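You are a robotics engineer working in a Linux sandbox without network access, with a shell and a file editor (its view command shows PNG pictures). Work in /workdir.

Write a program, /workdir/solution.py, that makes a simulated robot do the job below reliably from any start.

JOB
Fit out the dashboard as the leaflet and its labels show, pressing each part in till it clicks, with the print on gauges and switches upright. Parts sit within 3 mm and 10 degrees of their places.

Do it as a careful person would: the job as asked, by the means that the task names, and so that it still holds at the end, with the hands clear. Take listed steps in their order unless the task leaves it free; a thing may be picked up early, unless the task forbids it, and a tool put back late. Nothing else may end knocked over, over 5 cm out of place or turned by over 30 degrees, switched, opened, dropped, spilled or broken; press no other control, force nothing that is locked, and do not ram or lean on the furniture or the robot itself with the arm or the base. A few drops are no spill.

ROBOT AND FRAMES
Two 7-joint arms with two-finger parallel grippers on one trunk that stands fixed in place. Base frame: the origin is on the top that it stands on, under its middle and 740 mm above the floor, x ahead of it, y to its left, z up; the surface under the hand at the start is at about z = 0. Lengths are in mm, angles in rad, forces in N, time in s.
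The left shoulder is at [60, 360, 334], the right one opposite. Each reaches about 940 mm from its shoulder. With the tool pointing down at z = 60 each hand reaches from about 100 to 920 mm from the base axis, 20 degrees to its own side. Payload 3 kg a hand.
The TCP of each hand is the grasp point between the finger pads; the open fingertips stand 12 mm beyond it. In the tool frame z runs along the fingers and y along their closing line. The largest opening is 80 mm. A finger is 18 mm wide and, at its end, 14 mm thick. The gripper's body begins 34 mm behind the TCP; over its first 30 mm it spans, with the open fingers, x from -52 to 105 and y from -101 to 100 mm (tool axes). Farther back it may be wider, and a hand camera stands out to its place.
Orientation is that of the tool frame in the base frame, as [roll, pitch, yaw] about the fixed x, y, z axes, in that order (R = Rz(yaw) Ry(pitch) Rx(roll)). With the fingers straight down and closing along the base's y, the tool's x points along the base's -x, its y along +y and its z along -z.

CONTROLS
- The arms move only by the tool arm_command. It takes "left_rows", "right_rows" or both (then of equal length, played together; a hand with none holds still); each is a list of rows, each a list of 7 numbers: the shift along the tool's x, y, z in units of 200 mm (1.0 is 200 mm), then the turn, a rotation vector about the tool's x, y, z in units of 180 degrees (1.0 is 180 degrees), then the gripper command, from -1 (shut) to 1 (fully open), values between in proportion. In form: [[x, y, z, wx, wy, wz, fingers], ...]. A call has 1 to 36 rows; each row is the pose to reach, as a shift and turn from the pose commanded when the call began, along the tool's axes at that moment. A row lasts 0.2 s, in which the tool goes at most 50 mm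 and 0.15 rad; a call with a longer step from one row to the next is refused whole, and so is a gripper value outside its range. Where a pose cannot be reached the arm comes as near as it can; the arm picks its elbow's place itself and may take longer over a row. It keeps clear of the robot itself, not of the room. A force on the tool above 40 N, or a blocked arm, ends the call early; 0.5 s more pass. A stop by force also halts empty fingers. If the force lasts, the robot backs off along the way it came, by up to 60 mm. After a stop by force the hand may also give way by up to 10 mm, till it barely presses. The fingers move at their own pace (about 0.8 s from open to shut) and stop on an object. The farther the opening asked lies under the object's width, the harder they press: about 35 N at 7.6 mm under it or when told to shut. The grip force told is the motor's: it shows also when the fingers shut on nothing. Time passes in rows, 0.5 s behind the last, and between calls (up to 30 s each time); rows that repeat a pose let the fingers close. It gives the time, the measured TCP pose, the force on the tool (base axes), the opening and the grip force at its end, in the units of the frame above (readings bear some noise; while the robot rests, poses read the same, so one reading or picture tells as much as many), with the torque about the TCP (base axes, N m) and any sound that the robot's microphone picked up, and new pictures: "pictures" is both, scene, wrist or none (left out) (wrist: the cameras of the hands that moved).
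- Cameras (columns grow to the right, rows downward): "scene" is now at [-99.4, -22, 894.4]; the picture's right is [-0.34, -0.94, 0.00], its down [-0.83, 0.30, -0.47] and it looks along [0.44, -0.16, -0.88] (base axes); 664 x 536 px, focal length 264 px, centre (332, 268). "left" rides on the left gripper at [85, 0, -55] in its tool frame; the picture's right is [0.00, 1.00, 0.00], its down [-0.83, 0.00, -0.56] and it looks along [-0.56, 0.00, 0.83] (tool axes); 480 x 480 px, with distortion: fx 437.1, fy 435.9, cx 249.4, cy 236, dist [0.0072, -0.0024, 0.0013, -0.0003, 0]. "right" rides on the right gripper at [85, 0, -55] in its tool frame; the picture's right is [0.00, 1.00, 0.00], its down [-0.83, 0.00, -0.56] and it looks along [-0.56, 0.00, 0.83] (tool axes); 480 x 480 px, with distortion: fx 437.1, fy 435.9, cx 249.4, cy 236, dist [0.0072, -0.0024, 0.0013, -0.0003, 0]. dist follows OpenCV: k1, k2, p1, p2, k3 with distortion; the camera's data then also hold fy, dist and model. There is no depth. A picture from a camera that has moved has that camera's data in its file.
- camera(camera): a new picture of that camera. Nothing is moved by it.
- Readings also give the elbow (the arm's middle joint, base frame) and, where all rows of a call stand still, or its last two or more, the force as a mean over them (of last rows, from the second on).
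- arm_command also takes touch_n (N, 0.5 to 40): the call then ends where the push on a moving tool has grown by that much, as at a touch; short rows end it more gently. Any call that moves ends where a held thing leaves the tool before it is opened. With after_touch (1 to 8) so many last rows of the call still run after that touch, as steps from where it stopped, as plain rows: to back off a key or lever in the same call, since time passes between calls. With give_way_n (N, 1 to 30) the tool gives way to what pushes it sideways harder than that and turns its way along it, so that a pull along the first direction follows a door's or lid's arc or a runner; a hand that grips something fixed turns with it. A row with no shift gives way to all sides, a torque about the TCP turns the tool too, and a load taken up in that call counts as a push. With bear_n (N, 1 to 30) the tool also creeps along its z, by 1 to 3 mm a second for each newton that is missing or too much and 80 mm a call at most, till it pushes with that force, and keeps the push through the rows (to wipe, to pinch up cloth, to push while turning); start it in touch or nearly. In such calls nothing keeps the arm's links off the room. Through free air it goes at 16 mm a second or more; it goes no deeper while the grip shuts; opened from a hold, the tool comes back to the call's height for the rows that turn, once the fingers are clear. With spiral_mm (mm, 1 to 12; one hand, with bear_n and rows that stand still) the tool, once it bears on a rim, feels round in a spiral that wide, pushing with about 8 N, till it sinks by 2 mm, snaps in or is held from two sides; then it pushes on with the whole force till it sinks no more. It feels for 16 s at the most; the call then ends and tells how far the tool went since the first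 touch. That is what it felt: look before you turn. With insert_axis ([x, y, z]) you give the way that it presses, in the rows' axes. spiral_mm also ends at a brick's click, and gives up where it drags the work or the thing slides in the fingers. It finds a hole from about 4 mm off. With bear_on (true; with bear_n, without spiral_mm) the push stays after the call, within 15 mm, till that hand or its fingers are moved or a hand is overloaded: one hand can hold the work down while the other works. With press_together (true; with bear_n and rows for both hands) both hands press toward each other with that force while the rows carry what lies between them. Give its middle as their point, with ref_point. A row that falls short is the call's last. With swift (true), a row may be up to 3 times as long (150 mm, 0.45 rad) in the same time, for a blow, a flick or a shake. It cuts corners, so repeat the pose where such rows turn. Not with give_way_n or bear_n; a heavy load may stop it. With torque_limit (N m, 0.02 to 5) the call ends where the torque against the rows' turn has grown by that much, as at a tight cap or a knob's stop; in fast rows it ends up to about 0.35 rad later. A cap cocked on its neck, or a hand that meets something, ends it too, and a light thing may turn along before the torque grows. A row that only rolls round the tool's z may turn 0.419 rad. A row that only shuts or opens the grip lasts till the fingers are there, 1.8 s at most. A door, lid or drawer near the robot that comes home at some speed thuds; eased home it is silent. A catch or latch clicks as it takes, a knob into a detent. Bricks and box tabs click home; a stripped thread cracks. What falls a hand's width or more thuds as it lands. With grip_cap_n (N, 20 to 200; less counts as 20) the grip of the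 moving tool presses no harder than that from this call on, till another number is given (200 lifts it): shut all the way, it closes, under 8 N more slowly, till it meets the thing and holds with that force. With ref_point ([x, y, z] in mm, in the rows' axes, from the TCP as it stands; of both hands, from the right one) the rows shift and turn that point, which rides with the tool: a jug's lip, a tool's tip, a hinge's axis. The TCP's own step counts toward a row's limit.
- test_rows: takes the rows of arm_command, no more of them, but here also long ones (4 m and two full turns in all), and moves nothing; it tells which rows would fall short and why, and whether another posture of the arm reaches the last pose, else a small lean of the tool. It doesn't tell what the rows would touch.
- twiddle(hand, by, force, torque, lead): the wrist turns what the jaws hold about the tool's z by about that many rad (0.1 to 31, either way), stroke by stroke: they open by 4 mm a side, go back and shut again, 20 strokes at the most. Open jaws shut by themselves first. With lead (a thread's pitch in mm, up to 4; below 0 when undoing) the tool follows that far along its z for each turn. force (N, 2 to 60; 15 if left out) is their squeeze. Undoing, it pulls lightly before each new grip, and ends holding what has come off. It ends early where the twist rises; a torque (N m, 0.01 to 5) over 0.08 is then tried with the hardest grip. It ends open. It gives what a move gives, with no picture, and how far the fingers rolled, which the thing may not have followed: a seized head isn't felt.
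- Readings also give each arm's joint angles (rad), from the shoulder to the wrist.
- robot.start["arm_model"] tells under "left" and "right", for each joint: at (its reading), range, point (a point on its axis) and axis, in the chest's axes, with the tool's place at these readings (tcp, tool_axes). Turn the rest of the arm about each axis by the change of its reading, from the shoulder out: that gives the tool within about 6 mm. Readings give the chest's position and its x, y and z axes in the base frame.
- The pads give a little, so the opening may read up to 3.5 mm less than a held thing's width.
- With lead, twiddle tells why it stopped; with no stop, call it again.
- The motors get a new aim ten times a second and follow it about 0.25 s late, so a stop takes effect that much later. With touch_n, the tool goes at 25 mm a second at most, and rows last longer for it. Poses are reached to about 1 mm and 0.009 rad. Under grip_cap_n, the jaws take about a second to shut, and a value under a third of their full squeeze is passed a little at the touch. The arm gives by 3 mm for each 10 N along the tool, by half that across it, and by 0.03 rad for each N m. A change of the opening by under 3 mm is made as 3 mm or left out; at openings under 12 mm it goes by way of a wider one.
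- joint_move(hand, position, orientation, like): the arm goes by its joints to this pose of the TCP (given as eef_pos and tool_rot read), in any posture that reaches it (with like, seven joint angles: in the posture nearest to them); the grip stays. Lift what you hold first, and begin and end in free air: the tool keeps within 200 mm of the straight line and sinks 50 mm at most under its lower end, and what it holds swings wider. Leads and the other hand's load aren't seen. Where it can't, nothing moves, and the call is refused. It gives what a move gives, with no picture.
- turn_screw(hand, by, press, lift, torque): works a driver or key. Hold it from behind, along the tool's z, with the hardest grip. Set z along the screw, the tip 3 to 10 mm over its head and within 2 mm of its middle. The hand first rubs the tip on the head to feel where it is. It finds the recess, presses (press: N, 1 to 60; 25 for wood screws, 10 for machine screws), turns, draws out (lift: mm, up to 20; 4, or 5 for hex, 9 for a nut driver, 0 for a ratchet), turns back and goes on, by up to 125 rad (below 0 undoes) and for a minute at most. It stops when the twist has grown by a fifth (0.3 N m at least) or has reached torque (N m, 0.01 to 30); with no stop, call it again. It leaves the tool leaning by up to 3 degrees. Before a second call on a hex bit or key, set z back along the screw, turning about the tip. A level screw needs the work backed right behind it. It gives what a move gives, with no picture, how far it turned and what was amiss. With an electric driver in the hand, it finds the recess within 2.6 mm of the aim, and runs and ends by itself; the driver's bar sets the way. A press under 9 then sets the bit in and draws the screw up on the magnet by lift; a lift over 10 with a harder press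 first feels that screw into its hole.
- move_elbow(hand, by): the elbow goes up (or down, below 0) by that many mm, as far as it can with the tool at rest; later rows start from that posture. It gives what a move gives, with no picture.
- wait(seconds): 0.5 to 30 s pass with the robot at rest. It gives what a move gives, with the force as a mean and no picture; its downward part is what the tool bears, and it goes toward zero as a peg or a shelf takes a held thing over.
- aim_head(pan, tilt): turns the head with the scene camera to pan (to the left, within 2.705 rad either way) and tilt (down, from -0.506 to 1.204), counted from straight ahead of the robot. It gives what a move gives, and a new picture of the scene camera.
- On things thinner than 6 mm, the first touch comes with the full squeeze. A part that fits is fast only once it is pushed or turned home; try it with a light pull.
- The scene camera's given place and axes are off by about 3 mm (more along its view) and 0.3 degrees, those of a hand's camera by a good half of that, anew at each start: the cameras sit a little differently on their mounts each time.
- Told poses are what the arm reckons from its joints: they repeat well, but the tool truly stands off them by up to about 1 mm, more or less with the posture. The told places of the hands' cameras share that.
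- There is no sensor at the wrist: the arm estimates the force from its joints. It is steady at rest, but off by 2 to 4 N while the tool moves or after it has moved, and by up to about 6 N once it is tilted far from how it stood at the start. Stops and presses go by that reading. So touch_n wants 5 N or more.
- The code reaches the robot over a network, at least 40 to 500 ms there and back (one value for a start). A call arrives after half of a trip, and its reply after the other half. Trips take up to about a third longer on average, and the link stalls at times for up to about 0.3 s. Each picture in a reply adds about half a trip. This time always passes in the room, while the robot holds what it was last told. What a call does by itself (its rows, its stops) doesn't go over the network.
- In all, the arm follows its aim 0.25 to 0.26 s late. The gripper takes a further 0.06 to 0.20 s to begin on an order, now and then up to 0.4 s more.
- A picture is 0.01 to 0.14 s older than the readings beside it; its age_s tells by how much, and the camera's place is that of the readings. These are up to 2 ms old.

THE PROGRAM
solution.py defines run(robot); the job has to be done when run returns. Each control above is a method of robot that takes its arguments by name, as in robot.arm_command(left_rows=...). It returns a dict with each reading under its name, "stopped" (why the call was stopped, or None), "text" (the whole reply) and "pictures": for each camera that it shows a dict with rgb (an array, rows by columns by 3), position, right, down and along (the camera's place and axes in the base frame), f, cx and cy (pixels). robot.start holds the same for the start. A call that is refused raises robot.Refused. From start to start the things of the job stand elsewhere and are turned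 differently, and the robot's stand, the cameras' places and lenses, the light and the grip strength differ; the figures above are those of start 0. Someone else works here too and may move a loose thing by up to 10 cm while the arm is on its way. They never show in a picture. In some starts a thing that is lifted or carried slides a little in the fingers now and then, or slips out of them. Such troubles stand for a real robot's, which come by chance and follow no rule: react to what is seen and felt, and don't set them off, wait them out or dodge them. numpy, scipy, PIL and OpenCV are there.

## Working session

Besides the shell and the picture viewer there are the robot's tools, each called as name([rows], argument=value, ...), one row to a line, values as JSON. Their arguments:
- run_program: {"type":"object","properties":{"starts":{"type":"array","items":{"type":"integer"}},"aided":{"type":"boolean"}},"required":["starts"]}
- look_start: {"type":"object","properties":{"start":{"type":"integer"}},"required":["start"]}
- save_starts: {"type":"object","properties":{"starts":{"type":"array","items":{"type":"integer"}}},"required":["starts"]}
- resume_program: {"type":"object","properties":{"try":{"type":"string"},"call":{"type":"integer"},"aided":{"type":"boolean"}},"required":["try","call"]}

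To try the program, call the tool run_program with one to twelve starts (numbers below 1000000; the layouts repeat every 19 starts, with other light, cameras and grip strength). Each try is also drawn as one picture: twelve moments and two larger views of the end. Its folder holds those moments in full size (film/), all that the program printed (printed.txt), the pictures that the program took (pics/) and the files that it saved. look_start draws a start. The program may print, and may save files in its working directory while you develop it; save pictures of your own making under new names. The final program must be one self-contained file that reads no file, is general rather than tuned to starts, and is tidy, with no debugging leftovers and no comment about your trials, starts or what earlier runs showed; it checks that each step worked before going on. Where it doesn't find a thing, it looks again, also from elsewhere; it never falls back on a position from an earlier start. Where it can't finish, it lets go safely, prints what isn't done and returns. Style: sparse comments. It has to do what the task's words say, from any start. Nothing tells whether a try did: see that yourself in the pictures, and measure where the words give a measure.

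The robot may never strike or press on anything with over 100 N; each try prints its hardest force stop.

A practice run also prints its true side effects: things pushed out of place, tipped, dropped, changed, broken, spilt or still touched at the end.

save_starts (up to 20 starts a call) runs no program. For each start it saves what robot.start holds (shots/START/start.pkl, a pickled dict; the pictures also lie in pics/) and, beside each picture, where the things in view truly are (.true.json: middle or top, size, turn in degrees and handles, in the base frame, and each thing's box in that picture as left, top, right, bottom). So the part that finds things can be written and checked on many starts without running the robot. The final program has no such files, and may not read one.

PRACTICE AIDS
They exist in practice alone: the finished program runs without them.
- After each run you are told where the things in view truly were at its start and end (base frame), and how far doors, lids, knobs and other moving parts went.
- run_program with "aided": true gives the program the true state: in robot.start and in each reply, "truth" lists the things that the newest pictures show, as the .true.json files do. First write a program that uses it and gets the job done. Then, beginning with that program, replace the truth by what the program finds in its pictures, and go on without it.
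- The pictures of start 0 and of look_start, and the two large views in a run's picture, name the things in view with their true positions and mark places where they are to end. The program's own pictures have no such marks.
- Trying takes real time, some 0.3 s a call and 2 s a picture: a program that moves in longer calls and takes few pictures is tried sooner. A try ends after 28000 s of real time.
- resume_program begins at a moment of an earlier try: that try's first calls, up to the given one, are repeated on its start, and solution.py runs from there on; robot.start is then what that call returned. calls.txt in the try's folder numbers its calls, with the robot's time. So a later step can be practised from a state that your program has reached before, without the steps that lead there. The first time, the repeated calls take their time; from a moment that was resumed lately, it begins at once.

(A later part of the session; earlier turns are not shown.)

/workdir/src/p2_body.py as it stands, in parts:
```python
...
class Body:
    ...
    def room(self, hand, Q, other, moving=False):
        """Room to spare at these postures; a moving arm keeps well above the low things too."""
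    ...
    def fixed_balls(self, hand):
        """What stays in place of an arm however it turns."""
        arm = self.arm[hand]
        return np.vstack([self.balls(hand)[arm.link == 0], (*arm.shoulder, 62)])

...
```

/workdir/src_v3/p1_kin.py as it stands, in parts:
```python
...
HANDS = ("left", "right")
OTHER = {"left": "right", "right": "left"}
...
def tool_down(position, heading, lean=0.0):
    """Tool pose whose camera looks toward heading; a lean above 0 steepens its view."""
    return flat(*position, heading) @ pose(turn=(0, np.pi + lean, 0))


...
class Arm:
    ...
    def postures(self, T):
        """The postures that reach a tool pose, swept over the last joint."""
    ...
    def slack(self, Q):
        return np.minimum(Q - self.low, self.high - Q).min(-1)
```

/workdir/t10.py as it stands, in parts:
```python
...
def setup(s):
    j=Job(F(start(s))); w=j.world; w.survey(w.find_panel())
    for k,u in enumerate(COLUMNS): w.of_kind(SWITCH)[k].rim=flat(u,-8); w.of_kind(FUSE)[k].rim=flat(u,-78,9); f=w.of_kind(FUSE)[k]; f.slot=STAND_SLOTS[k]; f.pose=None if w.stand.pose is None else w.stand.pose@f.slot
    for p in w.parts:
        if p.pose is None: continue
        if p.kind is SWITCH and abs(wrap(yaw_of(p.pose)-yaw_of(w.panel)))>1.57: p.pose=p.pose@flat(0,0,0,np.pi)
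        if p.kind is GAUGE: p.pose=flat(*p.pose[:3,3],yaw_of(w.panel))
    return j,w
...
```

run_program(starts=[57,58,59,60,61,62,63,64,65,66,67,69], aided=true)

```text
start 57: the program crashed; ended at 1150 s after 552 calls; force stops 0; side effects: none; picture: runs/031_start57/film.png
truly, at the start (base frame, mm): fuel gauge middle [213.0, 57.0, 20.0], turned -62.0 degrees; volt gauge middle [365.0, -52.0, 20.0], turned -32.0 degrees; trim gauge middle [263.0, -12.0, 20.0], turned -48.0 degrees; rocker switch middle [310.0, -130.0, 18.0], turned -73.0 degrees; blade fuse middle [506.0, -614.0, 19.0], turned -12.0 degrees; rocker switch middle [245.0, -168.0, 18.0], turned -16.0 degrees; blade fuse middle [612.0, -636.0, 19.0], turned -12.0 degrees; rocker switch middle [236.0, -99.0, 18.0], turned -39.0 degrees; blade fuse middle [436.0, -600.0, 19.0], turned -12.0 degrees; rocker switch middle [155.0, -176.0, 18.0], turned -22.0 degrees; blade fuse middle [577.0, -629.0, 19.0], turned -12.0 degrees; rocker switch middle [166.0, -28.0, 18.0], turned -20.0 degrees; blade fuse middle [471.0, -607.0, 19.0], turned -12.0 degrees; rocker switch middle [71.0, -131.0, 18.0], turned -20.0 degrees; blade fuse middle [541.0, -621.0, 19.0], turned -12.0 degrees; fuse cover middle [638.0, -516.0, 13.0], turned -40.0 degrees
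truly, at the end (base frame, mm): fuel gauge middle [425.0, -183.0, 36.0], turned -46.0 degrees; volt gauge middle [477.0, -235.0, 36.0], turned -45.0 degrees; trim gauge middle [528.0, -286.0, 36.0], turned -44.0 degrees; rocker switch middle [359.0, -221.0, 42.0], turned -45.0 degrees; rocker switch middle [386.0, -249.0, 42.0], turned -45.0 degrees; rocker switch middle [414.0, -276.0, 42.0], turned -45.0 degrees; rocker switch middle [441.0, -304.0, 42.0], turned -45.0 degrees; rocker switch middle [469.0, -332.0, 42.0], turned -45.0 degrees; rocker switch middle [496.0, -359.0, 42.0], turned -46.0 degrees; fuse cover middle [279.0, -401.0, 13.0], turned -53.0 degrees; power outlet middle [578.0, -334.0, 33.0], turned -47.0 degrees; outlet cap middle [578.0, -334.0, 57.0], turned -72.0 degrees; stop button middle [529.0, -392.0, 42.0], turned -62.0 degrees; panel leaflet middle [678.0, -106.0, 133.0], turned -49.0 degrees; fuse stand middle [524.0, -618.0, 8.0], turned -12.0 degrees; bedding compound tin middle [233.0, 431.0, 60.0], turned -33.0 degrees
Traceback (most recent call last):
  File "solution.py", line 1725, in run
    finish()  #dev
    ~~~~~~^^
  File "solution.py", line 1739, in finish
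    pickle.dump(_KEPT, open("kept.pkl", "wb")); print("real %.0f s, cpu %.0f s" % (time.time() - _T0, time.process_time()))
    ~~~~~~~~~~~^^^^^^^^^^^^^^^^^^^^^^^^^^^^^^^
_pickle.PicklingError: Can't pickle <class '<run_path>.Shape'>: import of module '<run_path>' failed

start 58: the program crashed; ended at 936 s after 512 calls; force stops 1, the hardest at 40 N; side effects: none; picture: runs/031_start58/film.png
truly, at the start (base frame, mm): fuel gauge middle [359.0, 51.0, 20.0], turned -35.0 degrees; volt gauge middle [444.0, -34.0, 20.0], turned -56.0 degrees; trim gauge middle [250.0, 33.0, 20.0], turned -52.0 degrees; rocker switch middle [274.0, -117.0, 18.0], turned -43.0 degrees; blade fuse middle [538.0, -588.0, 19.0], turned -21.0 degrees; rocker switch middle [226.0, -229.0, 18.0], turned -80.0 degrees; blade fuse middle [639.0, -626.0, 19.0], turned -21.0 degrees; rocker switch middle [309.0, -52.0, 18.0], turned -59.0 degrees; blade fuse middle [470.0, -563.0, 19.0], turned -21.0 degrees; rocker switch middle [208.0, -150.0, 18.0], turned -68.0 degrees; blade fuse middle [605.0, -613.0, 19.0], turned -21.0 degrees; rocker switch middle [135.0, -39.0, 18.0], turned -40.0 degrees; blade fuse middle [504.0, -575.0, 19.0], turned -21.0 degrees; rocker switch middle [73.0, -165.0, 18.0], turned -54.0 degrees; blade fuse middle [571.0, -601.0, 19.0], turned -21.0 degrees; fuse cover middle [711.0, -556.0, 13.0], turned -61.0 degrees
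truly, at the end (base frame, mm): fuel gauge middle [425.0, -183.0, 36.0], turned -51.0 degrees; volt gauge middle [477.0, -235.0, 36.0], turned -45.0 degrees; trim gauge middle [528.0, -286.0, 36.0], turned -45.0 degrees; rocker switch middle [359.0, -221.0, 42.0], turned -45.0 degrees; rocker switch middle [386.0, -249.0, 42.0], turned -45.0 degrees; rocker switch middle [414.0, -276.0, 42.0], turned -44.0 degrees; rocker switch middle [441.0, -304.0, 42.0], turned -45.0 degrees; rocker switch middle [469.0, -332.0, 42.0], turned -45.0 degrees; rocker switch middle [496.0, -359.0, 42.0], turned -45.0 degrees; fuse cover middle [378.0, -340.0, 59.0], turned -45.0 degrees; power outlet middle [578.0, -334.0, 33.0], turned -20.0 degrees; outlet cap middle [578.0, -334.0, 57.0], turned -24.0 degrees; stop button middle [529.0, -392.0, 42.0], turned -36.0 degrees; panel leaflet middle [745.0, -169.0, 133.0], turned -58.0 degrees; fuse stand middle [555.0, -594.0, 8.0], turned -21.0 degrees
Traceback (most recent call last):
  File "solution.py", line 1725, in run
    finish()  #dev
    ~~~~~~^^
  File "solution.py", line 1739, in finish
    pickle.dump(_KEPT, open("kept.pkl", "wb")); print("real %.0f s, cpu %.0f s" % (time.time() - _T0, time.process_time()))
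    ~~~~~~~~~~~^^^^^^^^^^^^^^^^^^^^^^^^^^^^^^^
_pickle.PicklingError: Can't pickle <class '<run_path>.Shape'>: import of module '<run_path>' failed

start 59: the program crashed; ended at 803 s after 462 calls; force stops 1, the hardest at 40 N; side effects: none; picture: runs/031_start59/film.png
truly, at the start (base frame, mm): fuel gauge middle [127.0, -1.0, 20.0], turned -11.0 degrees; volt gauge middle [329.0, -74.0, 20.0], turned -46.0 degrees; trim gauge middle [290.0, 54.0, 20.0], turned -53.0 degrees; rocker switch middle [303.0, -148.0, 18.0], turned -33.0 degrees; blade fuse middle [592.0, -630.0, 19.0], turned -38.0 degrees; rocker switch middle [205.0, -353.0, 18.0], turned -6.0 degrees; blade fuse middle [677.0, -697.0, 19.0], turned -38.0 degrees; rocker switch middle [222.0, -80.0, 18.0], turned -42.0 degrees; blade fuse middle [536.0, -586.0, 19.0], turned -38.0 degrees; rocker switch middle [156.0, -239.0, 18.0], turned -52.0 degrees; blade fuse middle [649.0, -675.0, 19.0], turned -38.0 degrees; rocker switch middle [230.0, 11.0, 18.0], turned -53.0 degrees; blade fuse middle [564.0, -608.0, 19.0], turned -38.0 degrees; rocker switch middle [165.0, -160.0, 18.0], turned -41.0 degrees; blade fuse middle [621.0, -653.0, 19.0], turned -38.0 degrees; fuse cover middle [704.0, -549.0, 13.0], turned -48.0 degrees
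truly, at the end (base frame, mm): fuel gauge middle [425.0, -183.0, 36.0], turned -44.0 degrees; volt gauge middle [477.0, -235.0, 36.0], turned -45.0 degrees; trim gauge middle [528.0, -286.0, 36.0], turned -44.0 degrees; rocker switch middle [414.0, -276.0, 42.0], turned -45.0 degrees; rocker switch middle [441.0, -304.0, 42.0], turned -45.0 degrees; rocker switch middle [469.0, -332.0, 42.0], turned -45.0 degrees; rocker switch middle [496.0, -359.0, 42.0], turned -45.0 degrees; fuse cover middle [378.0, -340.0, 59.0], turned -45.0 degrees; power outlet middle [578.0, -334.0, 33.0], turned -61.0 degrees; outlet cap middle [578.0, -334.0, 57.0], turned -75.0 degrees; stop button middle [529.0, -392.0, 42.0], turned -82.0 degrees; panel leaflet middle [602.0, -78.0, 133.0], turned -34.0 degrees; fuse stand middle [607.0, -642.0, 8.0], turned -38.0 degrees
Traceback (most recent call last):
  File "solution.py", line 1725, in run
    finish()  #dev
    ~~~~~~^^
  File "solution.py", line 1739, in finish
    pickle.dump(_KEPT, open("kept.pkl", "wb")); print("real %.0f s, cpu %.0f s" % (time.time() - _T0, time.process_time()))
    ~~~~~~~~~~~^^^^^^^^^^^^^^^^^^^^^^^^^^^^^^^
_pickle.PicklingError: Can't pickle <class '<run_path>.Shape'>: import of module '<run_path>' failed

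start 60: the program crashed; ended at 1129 s after 590 calls; force stops 1, the hardest at 40 N; side effects: none; picture: runs/031_start60/film.png
truly, at the start (base frame, mm): fuel gauge middle [357.0, 50.0, 20.0], turned -66.0 degrees; volt gauge middle [331.0, -83.0, 20.0], turned -48.0 degrees; trim gauge middle [260.0, -4.0, 20.0], turned -41.0 degrees; rocker switch middle [280.0, -135.0, 18.0], turned -31.0 degrees; blade fuse middle [464.0, -557.0, 19.0], turned -59.0 degrees; rocker switch middle [203.0, -348.0, 18.0], turned -10.0 degrees; blade fuse middle [520.0, -649.0, 19.0], turned -59.0 degrees; rocker switch middle [216.0, -81.0, 18.0], turned -50.0 degrees; blade fuse middle [427.0, -495.0, 19.0], turned -59.0 degrees; rocker switch middle [152.0, -225.0, 18.0], turned -39.0 degrees; blade fuse middle [501.0, -619.0, 19.0], turned -59.0 degrees; rocker switch middle [200.0, -163.0, 18.0], turned -52.0 degrees; blade fuse middle [445.0, -526.0, 19.0], turned -59.0 degrees; rocker switch middle [130.0, -57.0, 18.0], turned -30.0 degrees; blade fuse middle [483.0, -588.0, 19.0], turned -59.0 degrees; fuse cover middle [663.0, -544.0, 13.0], turned -34.0 degrees
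truly, at the end (base frame, mm): fuel gauge middle [425.0, -183.0, 36.0], turned -45.0 degrees; volt gauge middle [477.0, -235.0, 36.0], turned -46.0 degrees; trim gauge middle [528.0, -286.0, 36.0], turned -44.0 degrees; rocker switch middle [359.0, -221.0, 42.0], turned -45.0 degrees; blade fuse middle [310.0, -272.0, 58.0], turned -45.0 degrees; rocker switch middle [386.0, -249.0, 42.0], turned -45.0 degrees; blade fuse middle [336.0, -298.0, 59.0], turned -45.0 degrees; rocker switch middle [414.0, -276.0, 42.0], turned -45.0 degrees; rocker switch middle [441.0, -304.0, 42.0], turned -45.0 degrees; blade fuse middle [392.0, -354.0, 58.0], turned -45.0 degrees; rocker switch middle [469.0, -332.0, 42.0], turned -45.0 degrees; rocker switch middle [496.0, -359.0, 42.0], turned -45.0 degrees; blade fuse middle [447.0, -409.0, 58.0], turned -45.0 degrees; fuse cover middle [378.0, -340.0, 59.0], turned -45.0 degrees; power outlet middle [578.0, -334.0, 33.0], turned -34.0 degrees; outlet cap middle [578.0, -334.0, 57.0], turned -60.0 degrees
Traceback (most recent call last):
  File "solution.py", line 1725, in run
    finish()  #dev
    ~~~~~~^^
  File "solution.py", line 1739, in finish
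    pickle.dump(_KEPT, open("kept.pkl", "wb")); print("real %.0f s, cpu %.0f s" % (time.time() - _T0, time.process_time()))
    ~~~~~~~~~~~^^^^^^^^^^^^^^^^^^^^^^^^^^^^^^^
_pickle.PicklingError: Can't pickle <class '<run_path>.Shape'>: import of module '<run_path>' failed

start 61: the program crashed; ended at 1264 s after 556 calls; force stops 1, the hardest at 40 N; side effects: none; picture: runs/031_start61/film.png
truly, at the start (base frame, mm): fuel gauge middle [345.0, 71.0, 20.0], turned -41.0 degrees; volt gauge middle [431.0, -57.0, 20.0], turned -13.0 degrees; trim gauge middle [250.0, 13.0, 20.0], turned -49.0 degrees; rocker switch middle [338.0, -88.0, 18.0], turned -55.0 degrees; blade fuse middle [535.0, -604.0, 19.0], turned -68.0 degrees; rocker switch middle [213.0, -355.0, 18.0], turned -84.0 degrees; rocker switch middle [314.0, -27.0, 18.0], turned -46.0 degrees; blade fuse middle [507.0, -538.0, 19.0], turned -68.0 degrees; rocker switch middle [203.0, -196.0, 18.0], turned -26.0 degrees; blade fuse middle [562.0, -671.0, 19.0], turned -68.0 degrees; rocker switch middle [232.0, -71.0, 18.0], turned -39.0 degrees; blade fuse middle [521.0, -571.0, 19.0], turned -68.0 degrees; rocker switch middle [135.0, -48.0, 18.0], turned -39.0 degrees; blade fuse middle [549.0, -638.0, 19.0], turned -68.0 degrees; fuse cover middle [690.0, -581.0, 13.0], turned -42.0 degrees; power outlet middle [652.0, -425.0, 22.0], turned -25.0 degrees
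truly, at the end (base frame, mm): fuel gauge middle [425.0, -183.0, 36.0], turned -46.0 degrees; volt gauge middle [477.0, -235.0, 36.0], turned -45.0 degrees; trim gauge middle [528.0, -286.0, 36.0], turned -45.0 degrees; rocker switch middle [359.0, -221.0, 42.0], turned -45.0 degrees; rocker switch middle [386.0, -249.0, 42.0], turned -45.0 degrees; rocker switch middle [414.0, -276.0, 42.0], turned -45.0 degrees; rocker switch middle [441.0, -304.0, 42.0], turned -45.0 degrees; rocker switch middle [469.0, -332.0, 42.0], turned -45.0 degrees; rocker switch middle [496.0, -359.0, 42.0], turned -45.0 degrees; fuse cover middle [378.0, -340.0, 59.0], turned -45.0 degrees; power outlet middle [578.0, -334.0, 33.0], turned -24.0 degrees; outlet cap middle [578.0, -334.0, 57.0], turned -42.0 degrees; stop button middle [529.0, -392.0, 42.0], turned -76.0 degrees; panel leaflet middle [711.0, -226.0, 133.0], turned -44.0 degrees; fuse stand middle [542.0, -621.0, 8.0], turned -68.0 degrees
Traceback (most recent call last):
  File "solution.py", line 1725, in run
    finish()  #dev
    ~~~~~~^^
  File "solution.py", line 1739, in finish
    pickle.dump(_KEPT, open("kept.pkl", "wb")); print("real %.0f s, cpu %.0f s" % (time.time() - _T0, time.process_time()))
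    ~~~~~~~~~~~^^^^^^^^^^^^^^^^^^^^^^^^^^^^^^^
_pickle.PicklingError: Can't pickle <class '<run_path>.Shape'>: import of module '<run_path>' failed

start 62: the program crashed; ended at 977 s after 513 calls; force stops 1, the hardest at 40 N; side effects: none; picture: runs/031_start62/film.png
truly, at the start (base frame, mm): fuel gauge middle [158.0, 50.0, 20.0], turned -55.0 degrees; volt gauge middle [393.0, -52.0, 20.0], turned -21.0 degrees; trim gauge middle [322.0, 64.0, 20.0], turned -48.0 degrees; rocker switch middle [327.0, -152.0, 18.0], turned -54.0 degrees; blade fuse middle [625.0, -556.0, 19.0], turned -44.0 degrees; rocker switch middle [251.0, -183.0, 18.0], turned -45.0 degrees; blade fuse middle [703.0, -631.0, 19.0], turned -44.0 degrees; rocker switch middle [286.0, -61.0, 18.0], turned -72.0 degrees; rocker switch middle [166.0, -165.0, 18.0], turned -41.0 degrees; blade fuse middle [677.0, -606.0, 19.0], turned -44.0 degrees; rocker switch middle [177.0, -33.0, 18.0], turned -26.0 degrees; rocker switch middle [205.0, -104.0, 18.0], turned -58.0 degrees; blade fuse middle [651.0, -581.0, 19.0], turned -44.0 degrees; fuse cover middle [684.0, -514.0, 13.0], turned -48.0 degrees; power outlet middle [689.0, -397.0, 22.0], turned -62.0 degrees; outlet cap middle [774.0, -478.0, 9.0], turned -41.0 degrees
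truly, at the end (base frame, mm): fuel gauge middle [425.0, -183.0, 36.0], turned -43.0 degrees; volt gauge middle [477.0, -235.0, 36.0], turned -44.0 degrees; trim gauge middle [528.0, -286.0, 36.0], turned -45.0 degrees; rocker switch middle [359.0, -221.0, 42.0], turned -45.0 degrees; blade fuse middle [309.0, -271.0, 59.0], turned -44.0 degrees; rocker switch middle [386.0, -249.0, 42.0], turned -45.0 degrees; blade fuse middle [336.0, -298.0, 59.0], turned -46.0 degrees; rocker switch middle [414.0, -276.0, 42.0], turned -45.0 degrees; blade fuse middle [364.0, -326.0, 58.0], turned -46.0 degrees; rocker switch middle [441.0, -304.0, 42.0], turned -45.0 degrees; blade fuse middle [392.0, -354.0, 58.0], turned -45.0 degrees; rocker switch middle [469.0, -332.0, 42.0], turned -45.0 degrees; blade fuse middle [419.0, -381.0, 58.0], turned -45.0 degrees; rocker switch middle [496.0, -359.0, 42.0], turned -45.0 degrees; blade fuse middle [447.0, -408.0, 58.0], turned -45.0 degrees; fuse cover middle [282.0, -450.0, 13.0], turned -51.0 degrees
Traceback (most recent call last):
  File "solution.py", line 1725, in run
    finish()  #dev
    ~~~~~~^^
  File "solution.py", line 1739, in finish
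    pickle.dump(_KEPT, open("kept.pkl", "wb")); print("real %.0f s, cpu %.0f s" % (time.time() - _T0, time.process_time()))
    ~~~~~~~~~~~^^^^^^^^^^^^^^^^^^^^^^^^^^^^^^^
_pickle.PicklingError: Can't pickle <class '<run_path>.Shape'>: import of module '<run_path>' failed

start 63: the program crashed; ended at 1376 s after 541 calls; force stops 0; side effects: none; picture: runs/031_start63/film.png
truly, at the start (base frame, mm): fuel gauge middle [129.0, 16.0, 20.0], turned -76.0 degrees; volt gauge middle [360.0, -76.0, 20.0], turned -53.0 degrees; trim gauge middle [288.0, -20.0, 20.0], turned -43.0 degrees; rocker switch middle [307.0, -148.0, 18.0], turned -21.0 degrees; blade fuse middle [575.0, -548.0, 19.0], turned -25.0 degrees; rocker switch middle [190.0, -255.0, 18.0], turned -26.0 degrees; blade fuse middle [673.0, -595.0, 19.0], turned -25.0 degrees; rocker switch middle [243.0, -197.0, 18.0], turned -59.0 degrees; blade fuse middle [510.0, -518.0, 19.0], turned -25.0 degrees; rocker switch middle [109.0, -225.0, 18.0], turned -27.0 degrees; blade fuse middle [640.0, -579.0, 19.0], turned -25.0 degrees; rocker switch middle [182.0, -144.0, 18.0], turned -66.0 degrees; blade fuse middle [542.0, -533.0, 19.0], turned -25.0 degrees; rocker switch middle [115.0, -109.0, 18.0], turned -58.0 degrees; blade fuse middle [607.0, -564.0, 19.0], turned -25.0 degrees; fuse cover middle [700.0, -520.0, 13.0], turned -48.0 degrees
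truly, at the end (base frame, mm): fuel gauge middle [425.0, -183.0, 36.0], turned -44.0 degrees; volt gauge middle [477.0, -235.0, 36.0], turned -45.0 degrees; trim gauge middle [528.0, -286.0, 36.0], turned -45.0 degrees; rocker switch middle [359.0, -221.0, 42.0], turned -45.0 degrees; blade fuse middle [285.0, -212.0, 2.0], turned -162.0 degrees; rocker switch middle [386.0, -249.0, 42.0], turned -45.0 degrees; rocker switch middle [414.0, -276.0, 42.0], turned -45.0 degrees; rocker switch middle [441.0, -304.0, 42.0], turned -45.0 degrees; rocker switch middle [469.0, -332.0, 42.0], turned -45.0 degrees; rocker switch middle [496.0, -359.0, 42.0], turned -45.0 degrees; fuse cover middle [378.0, -340.0, 59.0], turned -45.0 degrees; power outlet middle [578.0, -334.0, 33.0], turned -58.0 degrees; outlet cap middle [578.0, -334.0, 57.0], turned -43.0 degrees; stop button middle [529.0, -392.0, 42.0], turned -34.0 degrees; panel leaflet middle [627.0, -110.0, 133.0], turned -50.0 degrees; fuse stand middle [591.0, -556.0, 8.0], turned -25.0 degrees
Traceback (most recent call last):
  File "solution.py", line 1725, in run
    finish()  #dev
    ~~~~~~^^
  File "solution.py", line 1739, in finish
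    pickle.dump(_KEPT, open("kept.pkl", "wb")); print("real %.0f s, cpu %.0f s" % (time.time() - _T0, time.process_time()))
    ~~~~~~~~~~~^^^^^^^^^^^^^^^^^^^^^^^^^^^^^^^
_pickle.PicklingError: Can't pickle <class '<run_path>.Shape'>: import of module '<run_path>' failed

start 64: the program crashed; ended at 763 s after 440 calls; force stops 0; side effects: none; picture: runs/031_start64/film.png
truly, at the start (base frame, mm): fuel gauge middle [133.0, 31.0, 20.0], turned -26.0 degrees; volt gauge middle [331.0, -68.0, 20.0], turned -49.0 degrees; trim gauge middle [287.0, 12.0, 20.0], turned -25.0 degrees; rocker switch middle [273.0, -140.0, 18.0], turned -45.0 degrees; blade fuse middle [542.0, -575.0, 19.0], turned -24.0 degrees; rocker switch middle [175.0, -263.0, 18.0], turned -56.0 degrees; blade fuse middle [641.0, -618.0, 19.0], turned -24.0 degrees; rocker switch middle [223.0, -87.0, 18.0], turned -40.0 degrees; blade fuse middle [476.0, -546.0, 19.0], turned -24.0 degrees; rocker switch middle [235.0, -200.0, 18.0], turned -21.0 degrees; blade fuse middle [608.0, -604.0, 19.0], turned -24.0 degrees; rocker switch middle [209.0, -32.0, 18.0], turned -55.0 degrees; blade fuse middle [509.0, -561.0, 19.0], turned -24.0 degrees; rocker switch middle [150.0, -137.0, 18.0], turned -64.0 degrees; blade fuse middle [575.0, -589.0, 19.0], turned -24.0 degrees; fuse cover middle [696.0, -567.0, 13.0], turned -47.0 degrees
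truly, at the end (base frame, mm): fuel gauge middle [425.0, -183.0, 36.0], turned -46.0 degrees; volt gauge middle [477.0, -235.0, 36.0], turned -44.0 degrees; trim gauge middle [528.0, -286.0, 36.0], turned -45.0 degrees; rocker switch middle [359.0, -221.0, 42.0], turned -45.0 degrees; rocker switch middle [386.0, -249.0, 42.0], turned -45.0 degrees; rocker switch middle [414.0, -276.0, 42.0], turned -45.0 degrees; rocker switch middle [441.0, -304.0, 42.0], turned -45.0 degrees; rocker switch middle [469.0, -332.0, 42.0], turned -46.0 degrees; rocker switch middle [496.0, -359.0, 42.0], turned -45.0 degrees; fuse cover middle [378.0, -340.0, 59.0], turned -45.0 degrees; power outlet middle [578.0, -334.0, 33.0], turned -30.0 degrees; outlet cap middle [578.0, -334.0, 57.0], turned -23.0 degrees; stop button middle [529.0, -392.0, 42.0], turned -28.0 degrees; fuse stand middle [558.0, -582.0, 8.0], turned -24.0 degrees; panel leaflet middle [644.0, -45.0, 133.0], turned -53.0 degrees
Traceback (most recent call last):
  File "solution.py", line 1725, in run
    finish()  #dev
    ~~~~~~^^
  File "solution.py", line 1739, in finish
    pickle.dump(_KEPT, open("kept.pkl", "wb")); print("real %.0f s, cpu %.0f s" % (time.time() - _T0, time.process_time()))
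    ~~~~~~~~~~~^^^^^^^^^^^^^^^^^^^^^^^^^^^^^^^
_pickle.PicklingError: Can't pickle <class '<run_path>.Shape'>: import of module '<run_path>' failed

start 65: the program crashed; ended at 1197 s after 556 calls; force stops 0; side effects: none; picture: runs/031_start65/film.png
truly, at the start (base frame, mm): fuel gauge middle [378.0, 54.0, 20.0], turned -16.0 degrees; volt gauge middle [466.0, -78.0, 20.0], turned -63.0 degrees; trim gauge middle [334.0, -66.0, 20.0], turned -54.0 degrees; rocker switch middle [280.0, -142.0, 18.0], turned -47.0 degrees; blade fuse middle [583.0, -620.0, 19.0], turned -29.0 degrees; rocker switch middle [242.0, -214.0, 18.0], turned -60.0 degrees; blade fuse middle [678.0, -672.0, 19.0], turned -29.0 degrees; rocker switch middle [291.0, -22.0, 18.0], turned -44.0 degrees; blade fuse middle [520.0, -585.0, 19.0], turned -29.0 degrees; rocker switch middle [116.0, -227.0, 18.0], turned -34.0 degrees; blade fuse middle [646.0, -654.0, 19.0], turned -29.0 degrees; rocker switch middle [235.0, 53.0, 18.0], turned -74.0 degrees; blade fuse middle [552.0, -603.0, 19.0], turned -29.0 degrees; rocker switch middle [149.0, -12.0, 18.0], turned -10.0 degrees; blade fuse middle [615.0, -637.0, 19.0], turned -29.0 degrees; fuse cover middle [674.0, -533.0, 13.0], turned -37.0 degrees
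truly, at the end (base frame, mm): fuel gauge middle [425.0, -183.0, 36.0], turned -45.0 degrees; volt gauge middle [477.0, -235.0, 36.0], turned -47.0 degrees; trim gauge middle [528.0, -286.0, 36.0], turned -45.0 degrees; rocker switch middle [359.0, -221.0, 42.0], turned -45.0 degrees; rocker switch middle [386.0, -249.0, 42.0], turned -45.0 degrees; rocker switch middle [414.0, -276.0, 42.0], turned -45.0 degrees; rocker switch middle [441.0, -304.0, 42.0], turned -45.0 degrees; rocker switch middle [469.0, -332.0, 42.0], turned -45.0 degrees; rocker switch middle [496.0, -359.0, 42.0], turned -45.0 degrees; fuse cover middle [378.0, -340.0, 59.0], turned -45.0 degrees; power outlet middle [578.0, -334.0, 33.0], turned -80.0 degrees; outlet cap middle [578.0, -334.0, 57.0], turned -54.0 degrees; stop button middle [529.0, -392.0, 42.0], turned -63.0 degrees; panel leaflet middle [699.0, -99.0, 133.0], turned -45.0 degrees; fuse stand middle [599.0, -628.0, 8.0], turned -29.0 degrees
Traceback (most recent call last):
  File "solution.py", line 1725, in run
    finish()  #dev
    ~~~~~~^^
  File "solution.py", line 1739, in finish
    pickle.dump(_KEPT, open("kept.pkl", "wb")); print("real %.0f s, cpu %.0f s" % (time.time() - _T0, time.process_time()))
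    ~~~~~~~~~~~^^^^^^^^^^^^^^^^^^^^^^^^^^^^^^^
_pickle.PicklingError: Can't pickle <class '<run_path>.Shape'>: import of module '<run_path>' failed

start 66: the program crashed; ended at 979 s after 475 calls; force stops 2, the hardest at 40 N; side effects: none; picture: runs/031_start66/film.png
truly, at the start (base frame, mm): fuel gauge middle [115.0, 10.0, 20.0], turned -37.0 degrees; volt gauge middle [349.0, -86.0, 20.0], turned -45.0 degrees; trim gauge middle [304.0, 61.0, 20.0], turned -21.0 degrees; rocker switch middle [279.0, -133.0, 18.0], turned -81.0 degrees; rocker switch middle [196.0, -204.0, 18.0], turned -79.0 degrees; rocker switch middle [218.0, -88.0, 18.0], turned -45.0 degrees; rocker switch middle [165.0, -127.0, 18.0], turned -45.0 degrees; rocker switch middle [255.0, -10.0, 18.0], turned -32.0 degrees; rocker switch middle [102.0, -247.0, 18.0], turned -68.0 degrees; fuse cover middle [684.0, -578.0, 13.0], turned -74.0 degrees; power outlet middle [617.0, -428.0, 22.0], turned -62.0 degrees; outlet cap middle [763.0, -465.0, 9.0], turned -22.0 degrees; stop button middle [761.0, -374.0, 22.0], turned -44.0 degrees; panel leaflet middle [619.0, -68.0, 133.0], turned -28.0 degrees; fuse stand middle [532.0, -632.0, 8.0], turned -24.0 degrees
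truly, at the end (base frame, mm): fuel gauge middle [425.0, -183.0, 36.0], turned -45.0 degrees; volt gauge middle [477.0, -235.0, 36.0], turned -45.0 degrees; trim gauge middle [528.0, -286.0, 36.0], turned -45.0 degrees; rocker switch middle [359.0, -221.0, 42.0], turned -45.0 degrees; rocker switch middle [386.0, -249.0, 42.0], turned -45.0 degrees; rocker switch middle [414.0, -276.0, 42.0], turned -45.0 degrees; rocker switch middle [441.0, -304.0, 42.0], turned -45.0 degrees; rocker switch middle [469.0, -332.0, 42.0], turned -46.0 degrees; rocker switch middle [83.0, -257.0, 18.0], turned -66.0 degrees; fuse cover middle [378.0, -340.0, 59.0], turned -45.0 degrees; power outlet middle [578.0, -334.0, 33.0], turned -62.0 degrees; outlet cap middle [578.0, -334.0, 57.0], turned -22.0 degrees; stop button middle [529.0, -392.0, 42.0], turned -44.0 degrees; panel leaflet middle [619.0, -68.0, 133.0], turned -28.0 degrees; fuse stand middle [532.0, -633.0, 8.0], turned -24.0 degrees; bedding compound tin middle [233.0, 431.0, 60.0], turned -33.0 degrees
Traceback (most recent call last):
  File "solution.py", line 1725, in run
    finish()  #dev
    ~~~~~~^^
  File "solution.py", line 1739, in finish
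    pickle.dump(_KEPT, open("kept.pkl", "wb")); print("real %.0f s, cpu %.0f s" % (time.time() - _T0, time.process_time()))
    ~~~~~~~~~~~^^^^^^^^^^^^^^^^^^^^^^^^^^^^^^^
_pickle.PicklingError: Can't pickle <class '<run_path>.Shape'>: import of module '<run_path>' failed

start 67: the program crashed; ended at 1466 s after 605 calls; force stops 1, the hardest at 40 N; side effects: none; picture: runs/031_start67/film.png
truly, at the start (base frame, mm): fuel gauge middle [109.0, 1.0, 20.0], turned -31.0 degrees; volt gauge middle [369.0, -44.0, 20.0], turned -39.0 degrees; trim gauge middle [260.0, 21.0, 20.0], turned -74.0 degrees; rocker switch middle [312.0, -148.0, 18.0], turned -63.0 degrees; blade fuse middle [569.0, -580.0, 19.0], turned -66.0 degrees; rocker switch middle [217.0, -242.0, 18.0], turned -15.0 degrees; blade fuse middle [613.0, -678.0, 19.0], turned -66.0 degrees; rocker switch middle [278.0, -79.0, 18.0], turned -30.0 degrees; blade fuse middle [539.0, -514.0, 19.0], turned -66.0 degrees; rocker switch middle [113.0, -175.0, 18.0], turned -25.0 degrees; blade fuse middle [598.0, -646.0, 19.0], turned -66.0 degrees; rocker switch middle [179.0, -41.0, 18.0], turned -41.0 degrees; blade fuse middle [554.0, -547.0, 19.0], turned -66.0 degrees; rocker switch middle [79.0, -124.0, 18.0], turned -59.0 degrees; blade fuse middle [584.0, -613.0, 19.0], turned -66.0 degrees; fuse cover middle [693.0, -564.0, 13.0], turned -38.0 degrees
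truly, at the end (base frame, mm): fuel gauge middle [427.0, -185.0, 57.0], turned -28.0 degrees; volt gauge middle [477.0, -235.0, 36.0], turned -45.0 degrees; trim gauge middle [528.0, -286.0, 36.0], turned -44.0 degrees; rocker switch middle [359.0, -221.0, 42.0], turned -45.0 degrees; blade fuse middle [309.0, -270.0, 59.0], turned -44.0 degrees; rocker switch middle [386.0, -249.0, 42.0], turned -45.0 degrees; blade fuse middle [336.0, -298.0, 59.0], turned 135.0 degrees; rocker switch middle [414.0, -276.0, 42.0], turned -45.0 degrees; rocker switch middle [441.0, -304.0, 42.0], turned -45.0 degrees; rocker switch middle [469.0, -332.0, 42.0], turned -45.0 degrees; rocker switch middle [496.0, -359.0, 42.0], turned -45.0 degrees; fuse cover middle [378.0, -340.0, 59.0], turned -45.0 degrees; power outlet middle [578.0, -334.0, 33.0], turned -16.0 degrees; outlet cap middle [578.0, -334.0, 57.0], turned -56.0 degrees; stop button middle [529.0, -392.0, 42.0], turned -61.0 degrees; panel leaflet middle [655.0, -86.0, 133.0], turned -47.0 degrees
Traceback (most recent call last):
  File "solution.py", line 1725, in run
    finish()  #dev
    ~~~~~~^^
  File "solution.py", line 1739, in finish
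    pickle.dump(_KEPT, open("kept.pkl", "wb")); print("real %.0f s, cpu %.0f s" % (time.time() - _T0, time.process_time()))
    ~~~~~~~~~~~^^^^^^^^^^^^^^^^^^^^^^^^^^^^^^^
_pickle.PicklingError: Can't pickle <class '<run_path>.Shape'>: import of module '<run_path>' failed

start 69: the program crashed; ended at 1028 s after 473 calls; force stops 2, the hardest at 40 N; side effects: none; picture: runs/031_start69/film.png
truly, at the start (base frame, mm): fuel gauge middle [818.0, 421.0, 20.0], turned -124.0 degrees; volt gauge middle [612.0, 226.0, 20.0], turned -115.0 degrees; trim gauge middle [638.0, 346.0, 20.0], turned -165.0 degrees; rocker switch middle [564.0, 391.0, 18.0], turned -142.0 degrees; rocker switch middle [374.0, 474.0, 18.0], turned -130.0 degrees; rocker switch middle [495.0, 462.0, 18.0], turned -139.0 degrees; rocker switch middle [428.0, 548.0, 18.0], turned -126.0 degrees; rocker switch middle [575.0, 518.0, 18.0], turned -150.0 degrees; rocker switch middle [683.0, 534.0, 18.0], turned -134.0 degrees; fuse cover middle [192.0, 28.0, 13.0], turned -133.0 degrees; power outlet middle [327.0, 19.0, 22.0], turned -168.0 degrees; outlet cap middle [254.0, -44.0, 9.0], turned -117.0 degrees; stop button middle [268.0, -120.0, 22.0], turned -167.0 degrees; panel leaflet middle [557.0, -62.0, 133.0], turned -138.0 degrees
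truly, at the end (base frame, mm): trim gauge middle [421.0, 179.0, 36.0], turned -135.0 degrees; rocker switch middle [458.0, 321.0, 42.0], turned -135.0 degrees; rocker switch middle [431.0, 293.0, 42.0], turned -136.0 degrees; rocker switch middle [403.0, 266.0, 42.0], turned -135.0 degrees; rocker switch middle [375.0, 238.0, 42.0], turned -135.0 degrees; rocker switch middle [348.0, 211.0, 42.0], turned -135.0 degrees; fuse cover middle [367.0, 329.0, 59.0], turned -135.0 degrees; power outlet middle [373.0, 129.0, 33.0], turned -177.0 degrees; outlet cap middle [373.0, 129.0, 57.0], turned -117.0 degrees; stop button middle [315.0, 178.0, 42.0], turned -135.0 degrees; panel leaflet middle [557.0, -62.0, 133.0], turned -138.0 degrees; fuse stand middle [125.0, 151.0, 8.0], turned -114.0 degrees
Traceback (most recent call last):
  File "solution.py", line 1725, in run
    finish()  #dev
    ~~~~~~^^
  File "solution.py", line 1739, in finish
    pickle.dump(_KEPT, open("kept.pkl", "wb")); print("real %.0f s, cpu %.0f s" % (time.time() - _T0, time.process_time()))
    ~~~~~~~~~~~^^^^^^^^^^^^^^^^^^^^^^^^^^^^^^^
_pickle.PicklingError: Can't pickle <class '<run_path>.Shape'>: import of module '<run_path>' failed
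```

```bash
cd /workdir && for d in runs/031_start*; do echo "== $d $(grep -h '^drops' $d/log.txt) $(grep -c -E '^[A-Za-z0-9 ]+: t ' $d/log.txt) plans"; grep -E "^DROP|^SLIP|TROUBLE|GIVE|pop|thud" $d/log.txt | cut -c1-60 | sed 's/(call.*//; s/ at \[.*//' | uniq -c | tr -s ' ' | tr '\n' ';' | cut -c1-600; echo; done
```

```text
== runs/031_start57 drops {'fuse cover': 1, '30 A fuse': 0} 29 plans
 1 SLIP TRIM gauge; 1 TROUBLE the fingers missed the TRIM gauge ; 1 TROUBLE the fuses cannot be told apart ; 1 DROP 30 A fuse 0; 1 SLIP 30 A fuse; 6 TROUBLE the 30 A fuse is out of reach ; 1 DROP fuse cover 1; 1 SLIP fuse cover; 1 TROUBLE the fuse cover is out of reach ; 1 TROUBLE the fuse cover is not to be seen ; 1 GIVE UP fuse cover;

== runs/031_start58 drops {'FUEL gauge': 1, 'PUMP switch': 1} 29 plans
 1 DROP FUEL gauge 1; 1 SLIP FUEL gauge; 1 TROUBLE the fingers missed the DECK switch ; 1 ! joint_move heard: thud; 1 SLIP PUMP switch; 1 DROP PUMP switch 1; 1 SLIP PUMP switch;

== runs/031_start59 drops {'VOLTS gauge': 1, 'outlet cap': 1} 25 plans
 1 DROP VOLTS gauge 1; 1 SLIP VOLTS gauge; 1 DROP outlet cap 1; 1 SLIP outlet cap;

== runs/031_start60 drops {'15 A fuse': 0, 'NAV switch': 0} 31 plans
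 1 DROP NAV switch 0; 1 SLIP NAV switch; 1 TROUBLE the right arm does not get there ; 1 TROUBLE no free way for the left arm ; 1 TROUBLE the right arm does not get there ; 1 TROUBLE no free way for the left arm ; 1 TROUBLE the right arm does not get there ; 1 TROUBLE no free way for the left arm ; 1 TROUBLE the right arm does not get there ; 2 TROUBLE the ANCHOR switch is out of reach ; 1 DROP 15 A fuse 0; 1 SLIP 15 A fuse;

== runs/031_start61 drops {'PUMP switch': 1, 'BILGE switch': 1} 35 plans
 1 DROP BILGE switch 1; 1 SLIP BILGE switch; 3 TROUBLE the fingers missed the BILGE switch ; 1 DROP PUMP switch 1; 1 SLIP PUMP switch; 1 TROUBLE the fingers missed the PUMP switch ;

== runs/031_start62 drops {'fuse cover': 1, 'TRIM gauge': 0} 24 plans
 1 DROP TRIM gauge 0; 1 SLIP TRIM gauge; 1 TROUBLE the fingers missed the NAV switch ; 1 TROUBLE the 5 A fuse does not go in ; 1 DROP fuse cover 1; 1 SLIP fuse cover; 1 TROUBLE the fuse cover is not to be seen ; 1 GIVE UP fuse cover;

== runs/031_start63 drops {'5 A fuse': 2, 'NAV switch': 1} 27 plans
 1 DROP NAV switch 1; 1 SLIP NAV switch; 1 DROP 5 A fuse 2; 1 SLIP 5 A fuse; 13 TROUBLE the 5 A fuse is out of reach ; 1 GIVE UP 5 A fuse;

== runs/031_start64 drops {'power outlet': 0, '20 A fuse': 0} 23 plans
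 1 DROP 20 A fuse 0; 1 SLIP 20 A fuse; 1 DROP power outlet 0; 1 SLIP power outlet;

== runs/031_start65 drops {'NAV switch': 0, 'HORN switch': 2} 32 plans
 1 DROP NAV switch 0; 1 SLIP NAV switch; 1 TROUBLE the BILGE switch did not click ; 1 DROP HORN switch 2; 1 SLIP HORN switch; 2 TROUBLE the fingers missed the HORN switch ;

== runs/031_start66 drops {'HORN switch': 1, 'TRIM gauge': 0} 27 plans
 1 DROP TRIM gauge 0; 1 SLIP TRIM gauge; 1 DROP HORN switch 1; 1 SLIP HORN switch; 2 TROUBLE the left arm does not reach the PUMP switch ; 1 TROUBLE the fingers missed the PUMP switch ; 10 TROUBLE the PUMP switch is out of reach ; 1 GIVE UP PUMP switch; 1 SLIP fuse cover;

== runs/031_start67 drops {'3 A fuse': 1, 'FUEL gauge': 1} 38 plans
 1 DROP FUEL gauge 1; 1 SLIP FUEL gauge; 8 TROUBLE the FUEL gauge is out of reach ; 1 GIVE UP FUEL gauge; 2 SLIP DECK switch; 1 TROUBLE the fingers missed the DECK switch ; 2 TROUBLE the right arm does not reach the PUMP switch ; 1 DROP 3 A fuse 1; 1 ! arm_command heard: thud; 1 SLIP 3 A fuse; 1 SLIP fuse cover;

== runs/031_start69 drops {'20 A fuse': 1, 'fuse cover': 2} 26 plans
 1 DROP 20 A fuse 1; 1 ! arm_command heard: thud; 1 SLIP 20 A fuse; 1 DROP fuse cover 2; 1 SLIP fuse cover;
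```

```bash
cd /workdir && F() { grep -vE "guess|  see .* moved [0-3]\.|needle|push " runs/$1/log.txt | grep -m1 -A$3 -E "$2" | cut -c1-${4:-175} | uniq; echo; }; declare -f F > f.sh; F 031_start66 "^PUMP" 18; F 031_start60 "^ANCHOR" 42; F 031_start67 "^PUMP" 12
```

```text
PUMP switch: t 460 call 243 RELAY right cost 25.8 width 42/63 lean 56 twist -0.42 shift 6
PUMP switch: t 473 call 246 RELAY left cost 30.9 width 42/63 lean -24 twist -0.42 shift 14
TROUBLE the left arm does not reach the PUMP switch (call 252)
PUMP switch: t 490 call 252 RELAY left cost 30.4 width 42/49 lean -24 twist -0.21 shift 14
TROUBLE the left arm does not reach the PUMP switch (call 256)
PUMP switch: t 500 call 256 RELAY left cost 29.7 width 42/63 lean -33 twist -0.42 shift 14
  grip 0.0 of 42.0 off [-0.4  0.3 -0.1] 
TROUBLE the fingers missed the PUMP switch (call 265)
  see PUMP switch merit 1.23 at [  86.2 -261.9   -0.1  -70.6] 
  fallen PUMP switch True middle [  86. -262.   18.] true [[86.0, -261.0, 19.0], [386.0, -249.0, 42.0]] cpu 8
TROUBLE the PUMP switch is out of reach (call 269)
  see PUMP switch merit 1.23 at [  86.7 -262.1   -0.2  -70.8] 
  fallen PUMP switch True middle [  87. -262.   18.] true [[86.0, -261.0, 19.0], [386.0, -249.0, 42.0]] cpu 9
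TROUBLE the PUMP switch is out of reach (call 271)
  see PUMP switch merit 1.24 at [  86.7 -262.    -0.1  -70.6] 
  fallen PUMP switch True middle [  87. -262.   18.] true [[86.0, -261.0, 19.0], [386.0, -249.0, 42.0]] cpu 10
TROUBLE the PUMP switch is out of reach (call 272)
  see PUMP switch merit 1.25 at [  86.7 -262.1   -0.2  -70.5] 
  fallen PUMP switch True middle [  87. -262.   18.] true [[86.0, -261.0, 19.0], [386.0, -249.0, 42.0]] cpu 10

ANCHOR switch: t 286 call 125 right cost 3.1 width 42/58 lean -0
  LOST ANCHOR switch at [ 667.7 -836.7    0.    45.1]
ANCHOR switch: t 294 call 130 RELAY right cost 24.7 width 42/63 lean 64 twist -0.42 shift 6
    refused right [2.22, -0.29, 0.46, 2.4, -0.18, 1.72, 0.04] [2.43, 0.11, 0.13, 2.77, 0.09, 1.37, 0.04]
    refused right [2.15, -0.05, 0.46, 2.62, -0.01, 1.51, 0.03] [2.43, 0.11, 0.13, 2.77, 0.09, 1.37, 0.04]
    refused right [2.13, 0.05, 0.45, 2.72, 0.05, 1.42, 0.04] [2.43, 0.11, 0.13, 2.77, 0.09, 1.37, 0.04]
    refused right [2.12, 0.09, 0.45, 2.75, 0.06, 1.39, 0.05] [2.43, 0.11, 0.13, 2.77, 0.09, 1.37, 0.04]
TROUBLE the right arm does not get there (call 163)
ANCHOR switch: t 350 call 163 RELAY left cost 26.1 width 42/63 lean 64 twist -0.42 shift 6
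TROUBLE no free way for the left arm (call 167)
ANCHOR switch: t 361 call 167 RELAY right cost 26.5 width 42/63 lean 64 twist -0.21 shift 14
    refused right [2.15, -0.51, 0.3, 2.54, -0.29, 2.04, -0.13] [2.37, 0.14, 0.31, 2.74, -0.02, 1.38, 0.04]
    refused right [2.17, -0.12, 0.42, 2.66, -0.12, 1.65, -0.04] [2.37, 0.14, 0.31, 2.74, -0.02, 1.38, 0.04]
    refused right [2.18, 0.04, 0.46, 2.71, -0.06, 1.49, 0.01] [2.37, 0.14, 0.31, 2.74, -0.02, 1.38, 0.04]
    refused right [2.18, 0.1, 0.48, 2.73, -0.04, 1.42, 0.04] [2.37, 0.14, 0.31, 2.74, -0.02, 1.38, 0.04]
    refused right [2.18, 0.1, 0.48, 2.74, -0.04, 1.42, 0.04] [2.37, 0.14, 0.31, 2.74, -0.02, 1.38, 0.04]
    refused right [2.18, 0.11, 0.48, 2.73, -0.04, 1.42, 0.04] [2.37, 0.14, 0.31, 2.74, -0.02, 1.38, 0.04]
TROUBLE the right arm does not get there (call 196)
ANCHOR switch: t 409 call 196 RELAY left cost 26.8 width 42/63 lean 64 twist -0.21 shift 14
TROUBLE no free way for the left arm (call 200)
ANCHOR switch: t 418 call 200 RELAY right cost 27.9 width 42/63 lean 64 twist -0.42 shift 14
    refused right [2.22, -0.36, 0.1, 2.46, 0.13, 1.72, -0.13] [2.48, 0.13, 0.09, 2.75, 0.1, 1.38, 0.04]
    refused right [2.24, -0.07, 0.24, 2.64, 0.11, 1.52, -0.04] [2.48, 0.13, 0.09, 2.75, 0.1, 1.38, 0.04]
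    refused right [2.25, 0.05, 0.28, 2.71, 0.1, 1.43, 0.01] [2.48, 0.13, 0.09, 2.75, 0.1, 1.38, 0.04]
    refused right [2.26, 0.1, 0.3, 2.74, 0.09, 1.4, 0.04] [2.48, 0.13, 0.09, 2.75, 0.1, 1.38, 0.04]
    refused right [2.26, 0.11, 0.3, 2.74, 0.09, 1.39, 0.04] [2.48, 0.13, 0.09, 2.75, 0.1, 1.38, 0.04]
TROUBLE the right arm does not get there (call 226)
ANCHOR switch: t 458 call 226 RELAY left cost 28.7 width 42/63 lean 64 twist -0.42 shift 14
TROUBLE no free way for the left arm (call 229)
ANCHOR switch: t 468 call 229 RELAY right cost 28.7 width 22/43 lean 64 twist 0.42 shift 14
    refused right [1.68, -0.24, 0.54, 2.54, 0.07, 1.66, -0.29] [1.84, 0.06, 0.29, 2.87, 0.36, 1.31, 0.1]
    refused right [1.62, -0.06, 0.55, 2.74, 0.25, 1.45, -0.06] [1.84, 0.06, 0.29, 2.87, 0.36, 1.31, 0.1]
    refused right [1.6, 0.01, 0.54, 2.82, 0.32, 1.36, 0.04] [1.84, 0.06, 0.29, 2.87, 0.36, 1.31, 0.1]
    refused right [1.6, 0.03, 0.54, 2.84, 0.33, 1.35, 0.06] [1.84, 0.06, 0.29, 2.87, 0.36, 1.31, 0.1]
TROUBLE the right arm does not get there (call 259)
TROUBLE the ANCHOR switch is out of reach (call 259)
  see ANCHOR switch merit 1.23 at [  19.2 -289.1    0.1  101.4] 
  fallen ANCHOR switch True middle [  19. -289.   18.] true [[152.0, -225.0, 18.0], [203.0, -348.0, 18.0]] cpu 6

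PUMP switch: t 891 call 324 right cost 7.9 width 42/58 lean -12
TROUBLE the right arm does not reach the PUMP switch (call 328)
PUMP switch: t 898 call 328 right cost 7.9 width 42/58 lean 12
TROUBLE the right arm does not reach the PUMP switch (call 331)
PUMP switch: t 906 call 331 left cost 8.6 width 42/58 lean 12 shift 6
  grip 41.0 of 42.0 off [ 0.6 -0.6  0.2] 
    drift left [-0.19, -0.18, 0.23, 0.08, 0.34, 0.01, -0.26]
  hand 0.73 [-0.2 -0.3  0.5] [ 0.2 -0.3 -0.2] slid 0.74 [-0.4 -0.3  0.7] [ 0.3 -0.3 -0.4] width 41.0
  hole 0.82 [-1.6 -0.9 -0. ] aim [ 0.1 -0.4  3.9] in 20.7 of 22.0 clicks 0
  stand ['red', 'yellow', 'tan', 'green', 'blue', 'purple']
5 A fuse: t 953 call 355 right cost 5.7 width 5/21 lean 36
  grip 4.5 of 5.0 off [0.3 0.1 0.2] 
  hand 0.68 [ 0.5  0.9 -0.1] [ 0.2  0.3 -0. ] slid 0.77 [ 7.7  1.3 -2.7] [ 0.3 -9.4 -0.1] width 4.5
```

```bash
cd /workdir && grep -h -A12 "twist" runs/025_start47/log.txt runs/025_start55/log.txt runs/02[01]_start9/log.txt | grep -E "twist|grip|TROUBLE" | cut -c1-130 | head -12; cat > t27.py <<'E'
from t10 import *
j,w=setup(9); b=j.body
def spare(hand,T):
    arm=b.arm[hand]; Q=arm.postures(T); Q=Q[(arm.slack(Q)>0.08)&(Q[:,3]>0.62)]
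    return b.room(hand,Q,b.fixed_balls(OTHER[hand])).max() if len(Q) else -99
x,y,yaw=map(float,sys.argv[1:4])
for hand in HANDS:
    print(hand,' '.join('%4d'%a for a in range(0,360,15)))
    for lean in (-33,-24,-12,0,12,24,36,48,56,64):
        l=np.radians(lean); z=27.5+12*np.cos(l)+8*abs(np.sin(l))
        row=[min(spare(hand,tool_down((x,y,z+h),np.radians(yaw+a),l)) for h in (0,78)) for a in range(0,360,15)]
        if max(row)>-8: print('%4d '%lean,' '.join('%4d'%r if r>-10 else '   .' for r in row))
E
python t27.py 102.5 -247.2 -68
```

```text
PUMP switch: t 354 call 201 RELAY left cost 26.3 width 42/63 lean -33 twist -0.42 shift 6
PUMP switch: t 369 call 205 RELAY left cost 30.4 width 42/63 lean -33 twist -0.42 shift 14
  grip 45.9 of 42.0 off [0.1 0.3 0. ] 
  grip 21.4 of 22.3 off [-0.6  0.5 -0.5] stopped in row 1 (right hand): the force on the tool passed 
left    0   15   30   45   60   75   90  105  120  135  150  165  180  195  210  225  240  255  270  285  300  315  330  345
 -33     .    .    .    .    .    .    .    .    .    .    .    .    .    .    .    .    .    .    .    0    0    0    0    0
  48     .    .    .    .    .    .   -7   -9    .    .    .   -9   -7    .    .    .    .    .    .    .    .    .    .    .
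  56     .    .    .    .    .    .    0    3    3    3    3    .    .    .    .    .    .    .    .    .    .    .    .    .
  64     .    .    .    .    .    .    4    4    4    4    .    .    .    .    .    .    .    .    .    .    .    .    .    .
right    0   15   30   45   60   75   90  105  120  135  150  165  180  195  210  225  240  255  270  285  300  315  330  345
  48     .    .    .    .    .    .   -6   -8   -9   -9   -9   -8    .    .    .    .    .    .    .    .    .    .    .    .
  56     .    .    .    .    .    .    1    4    4    4    4    4    .    .    .    .    .    .    .    .    .    .    .    .
  64     .    .    .    .    .    .    4    4    4    4    4   -4    .    .    .    .    .    .    .    .    .    .    .    .
```

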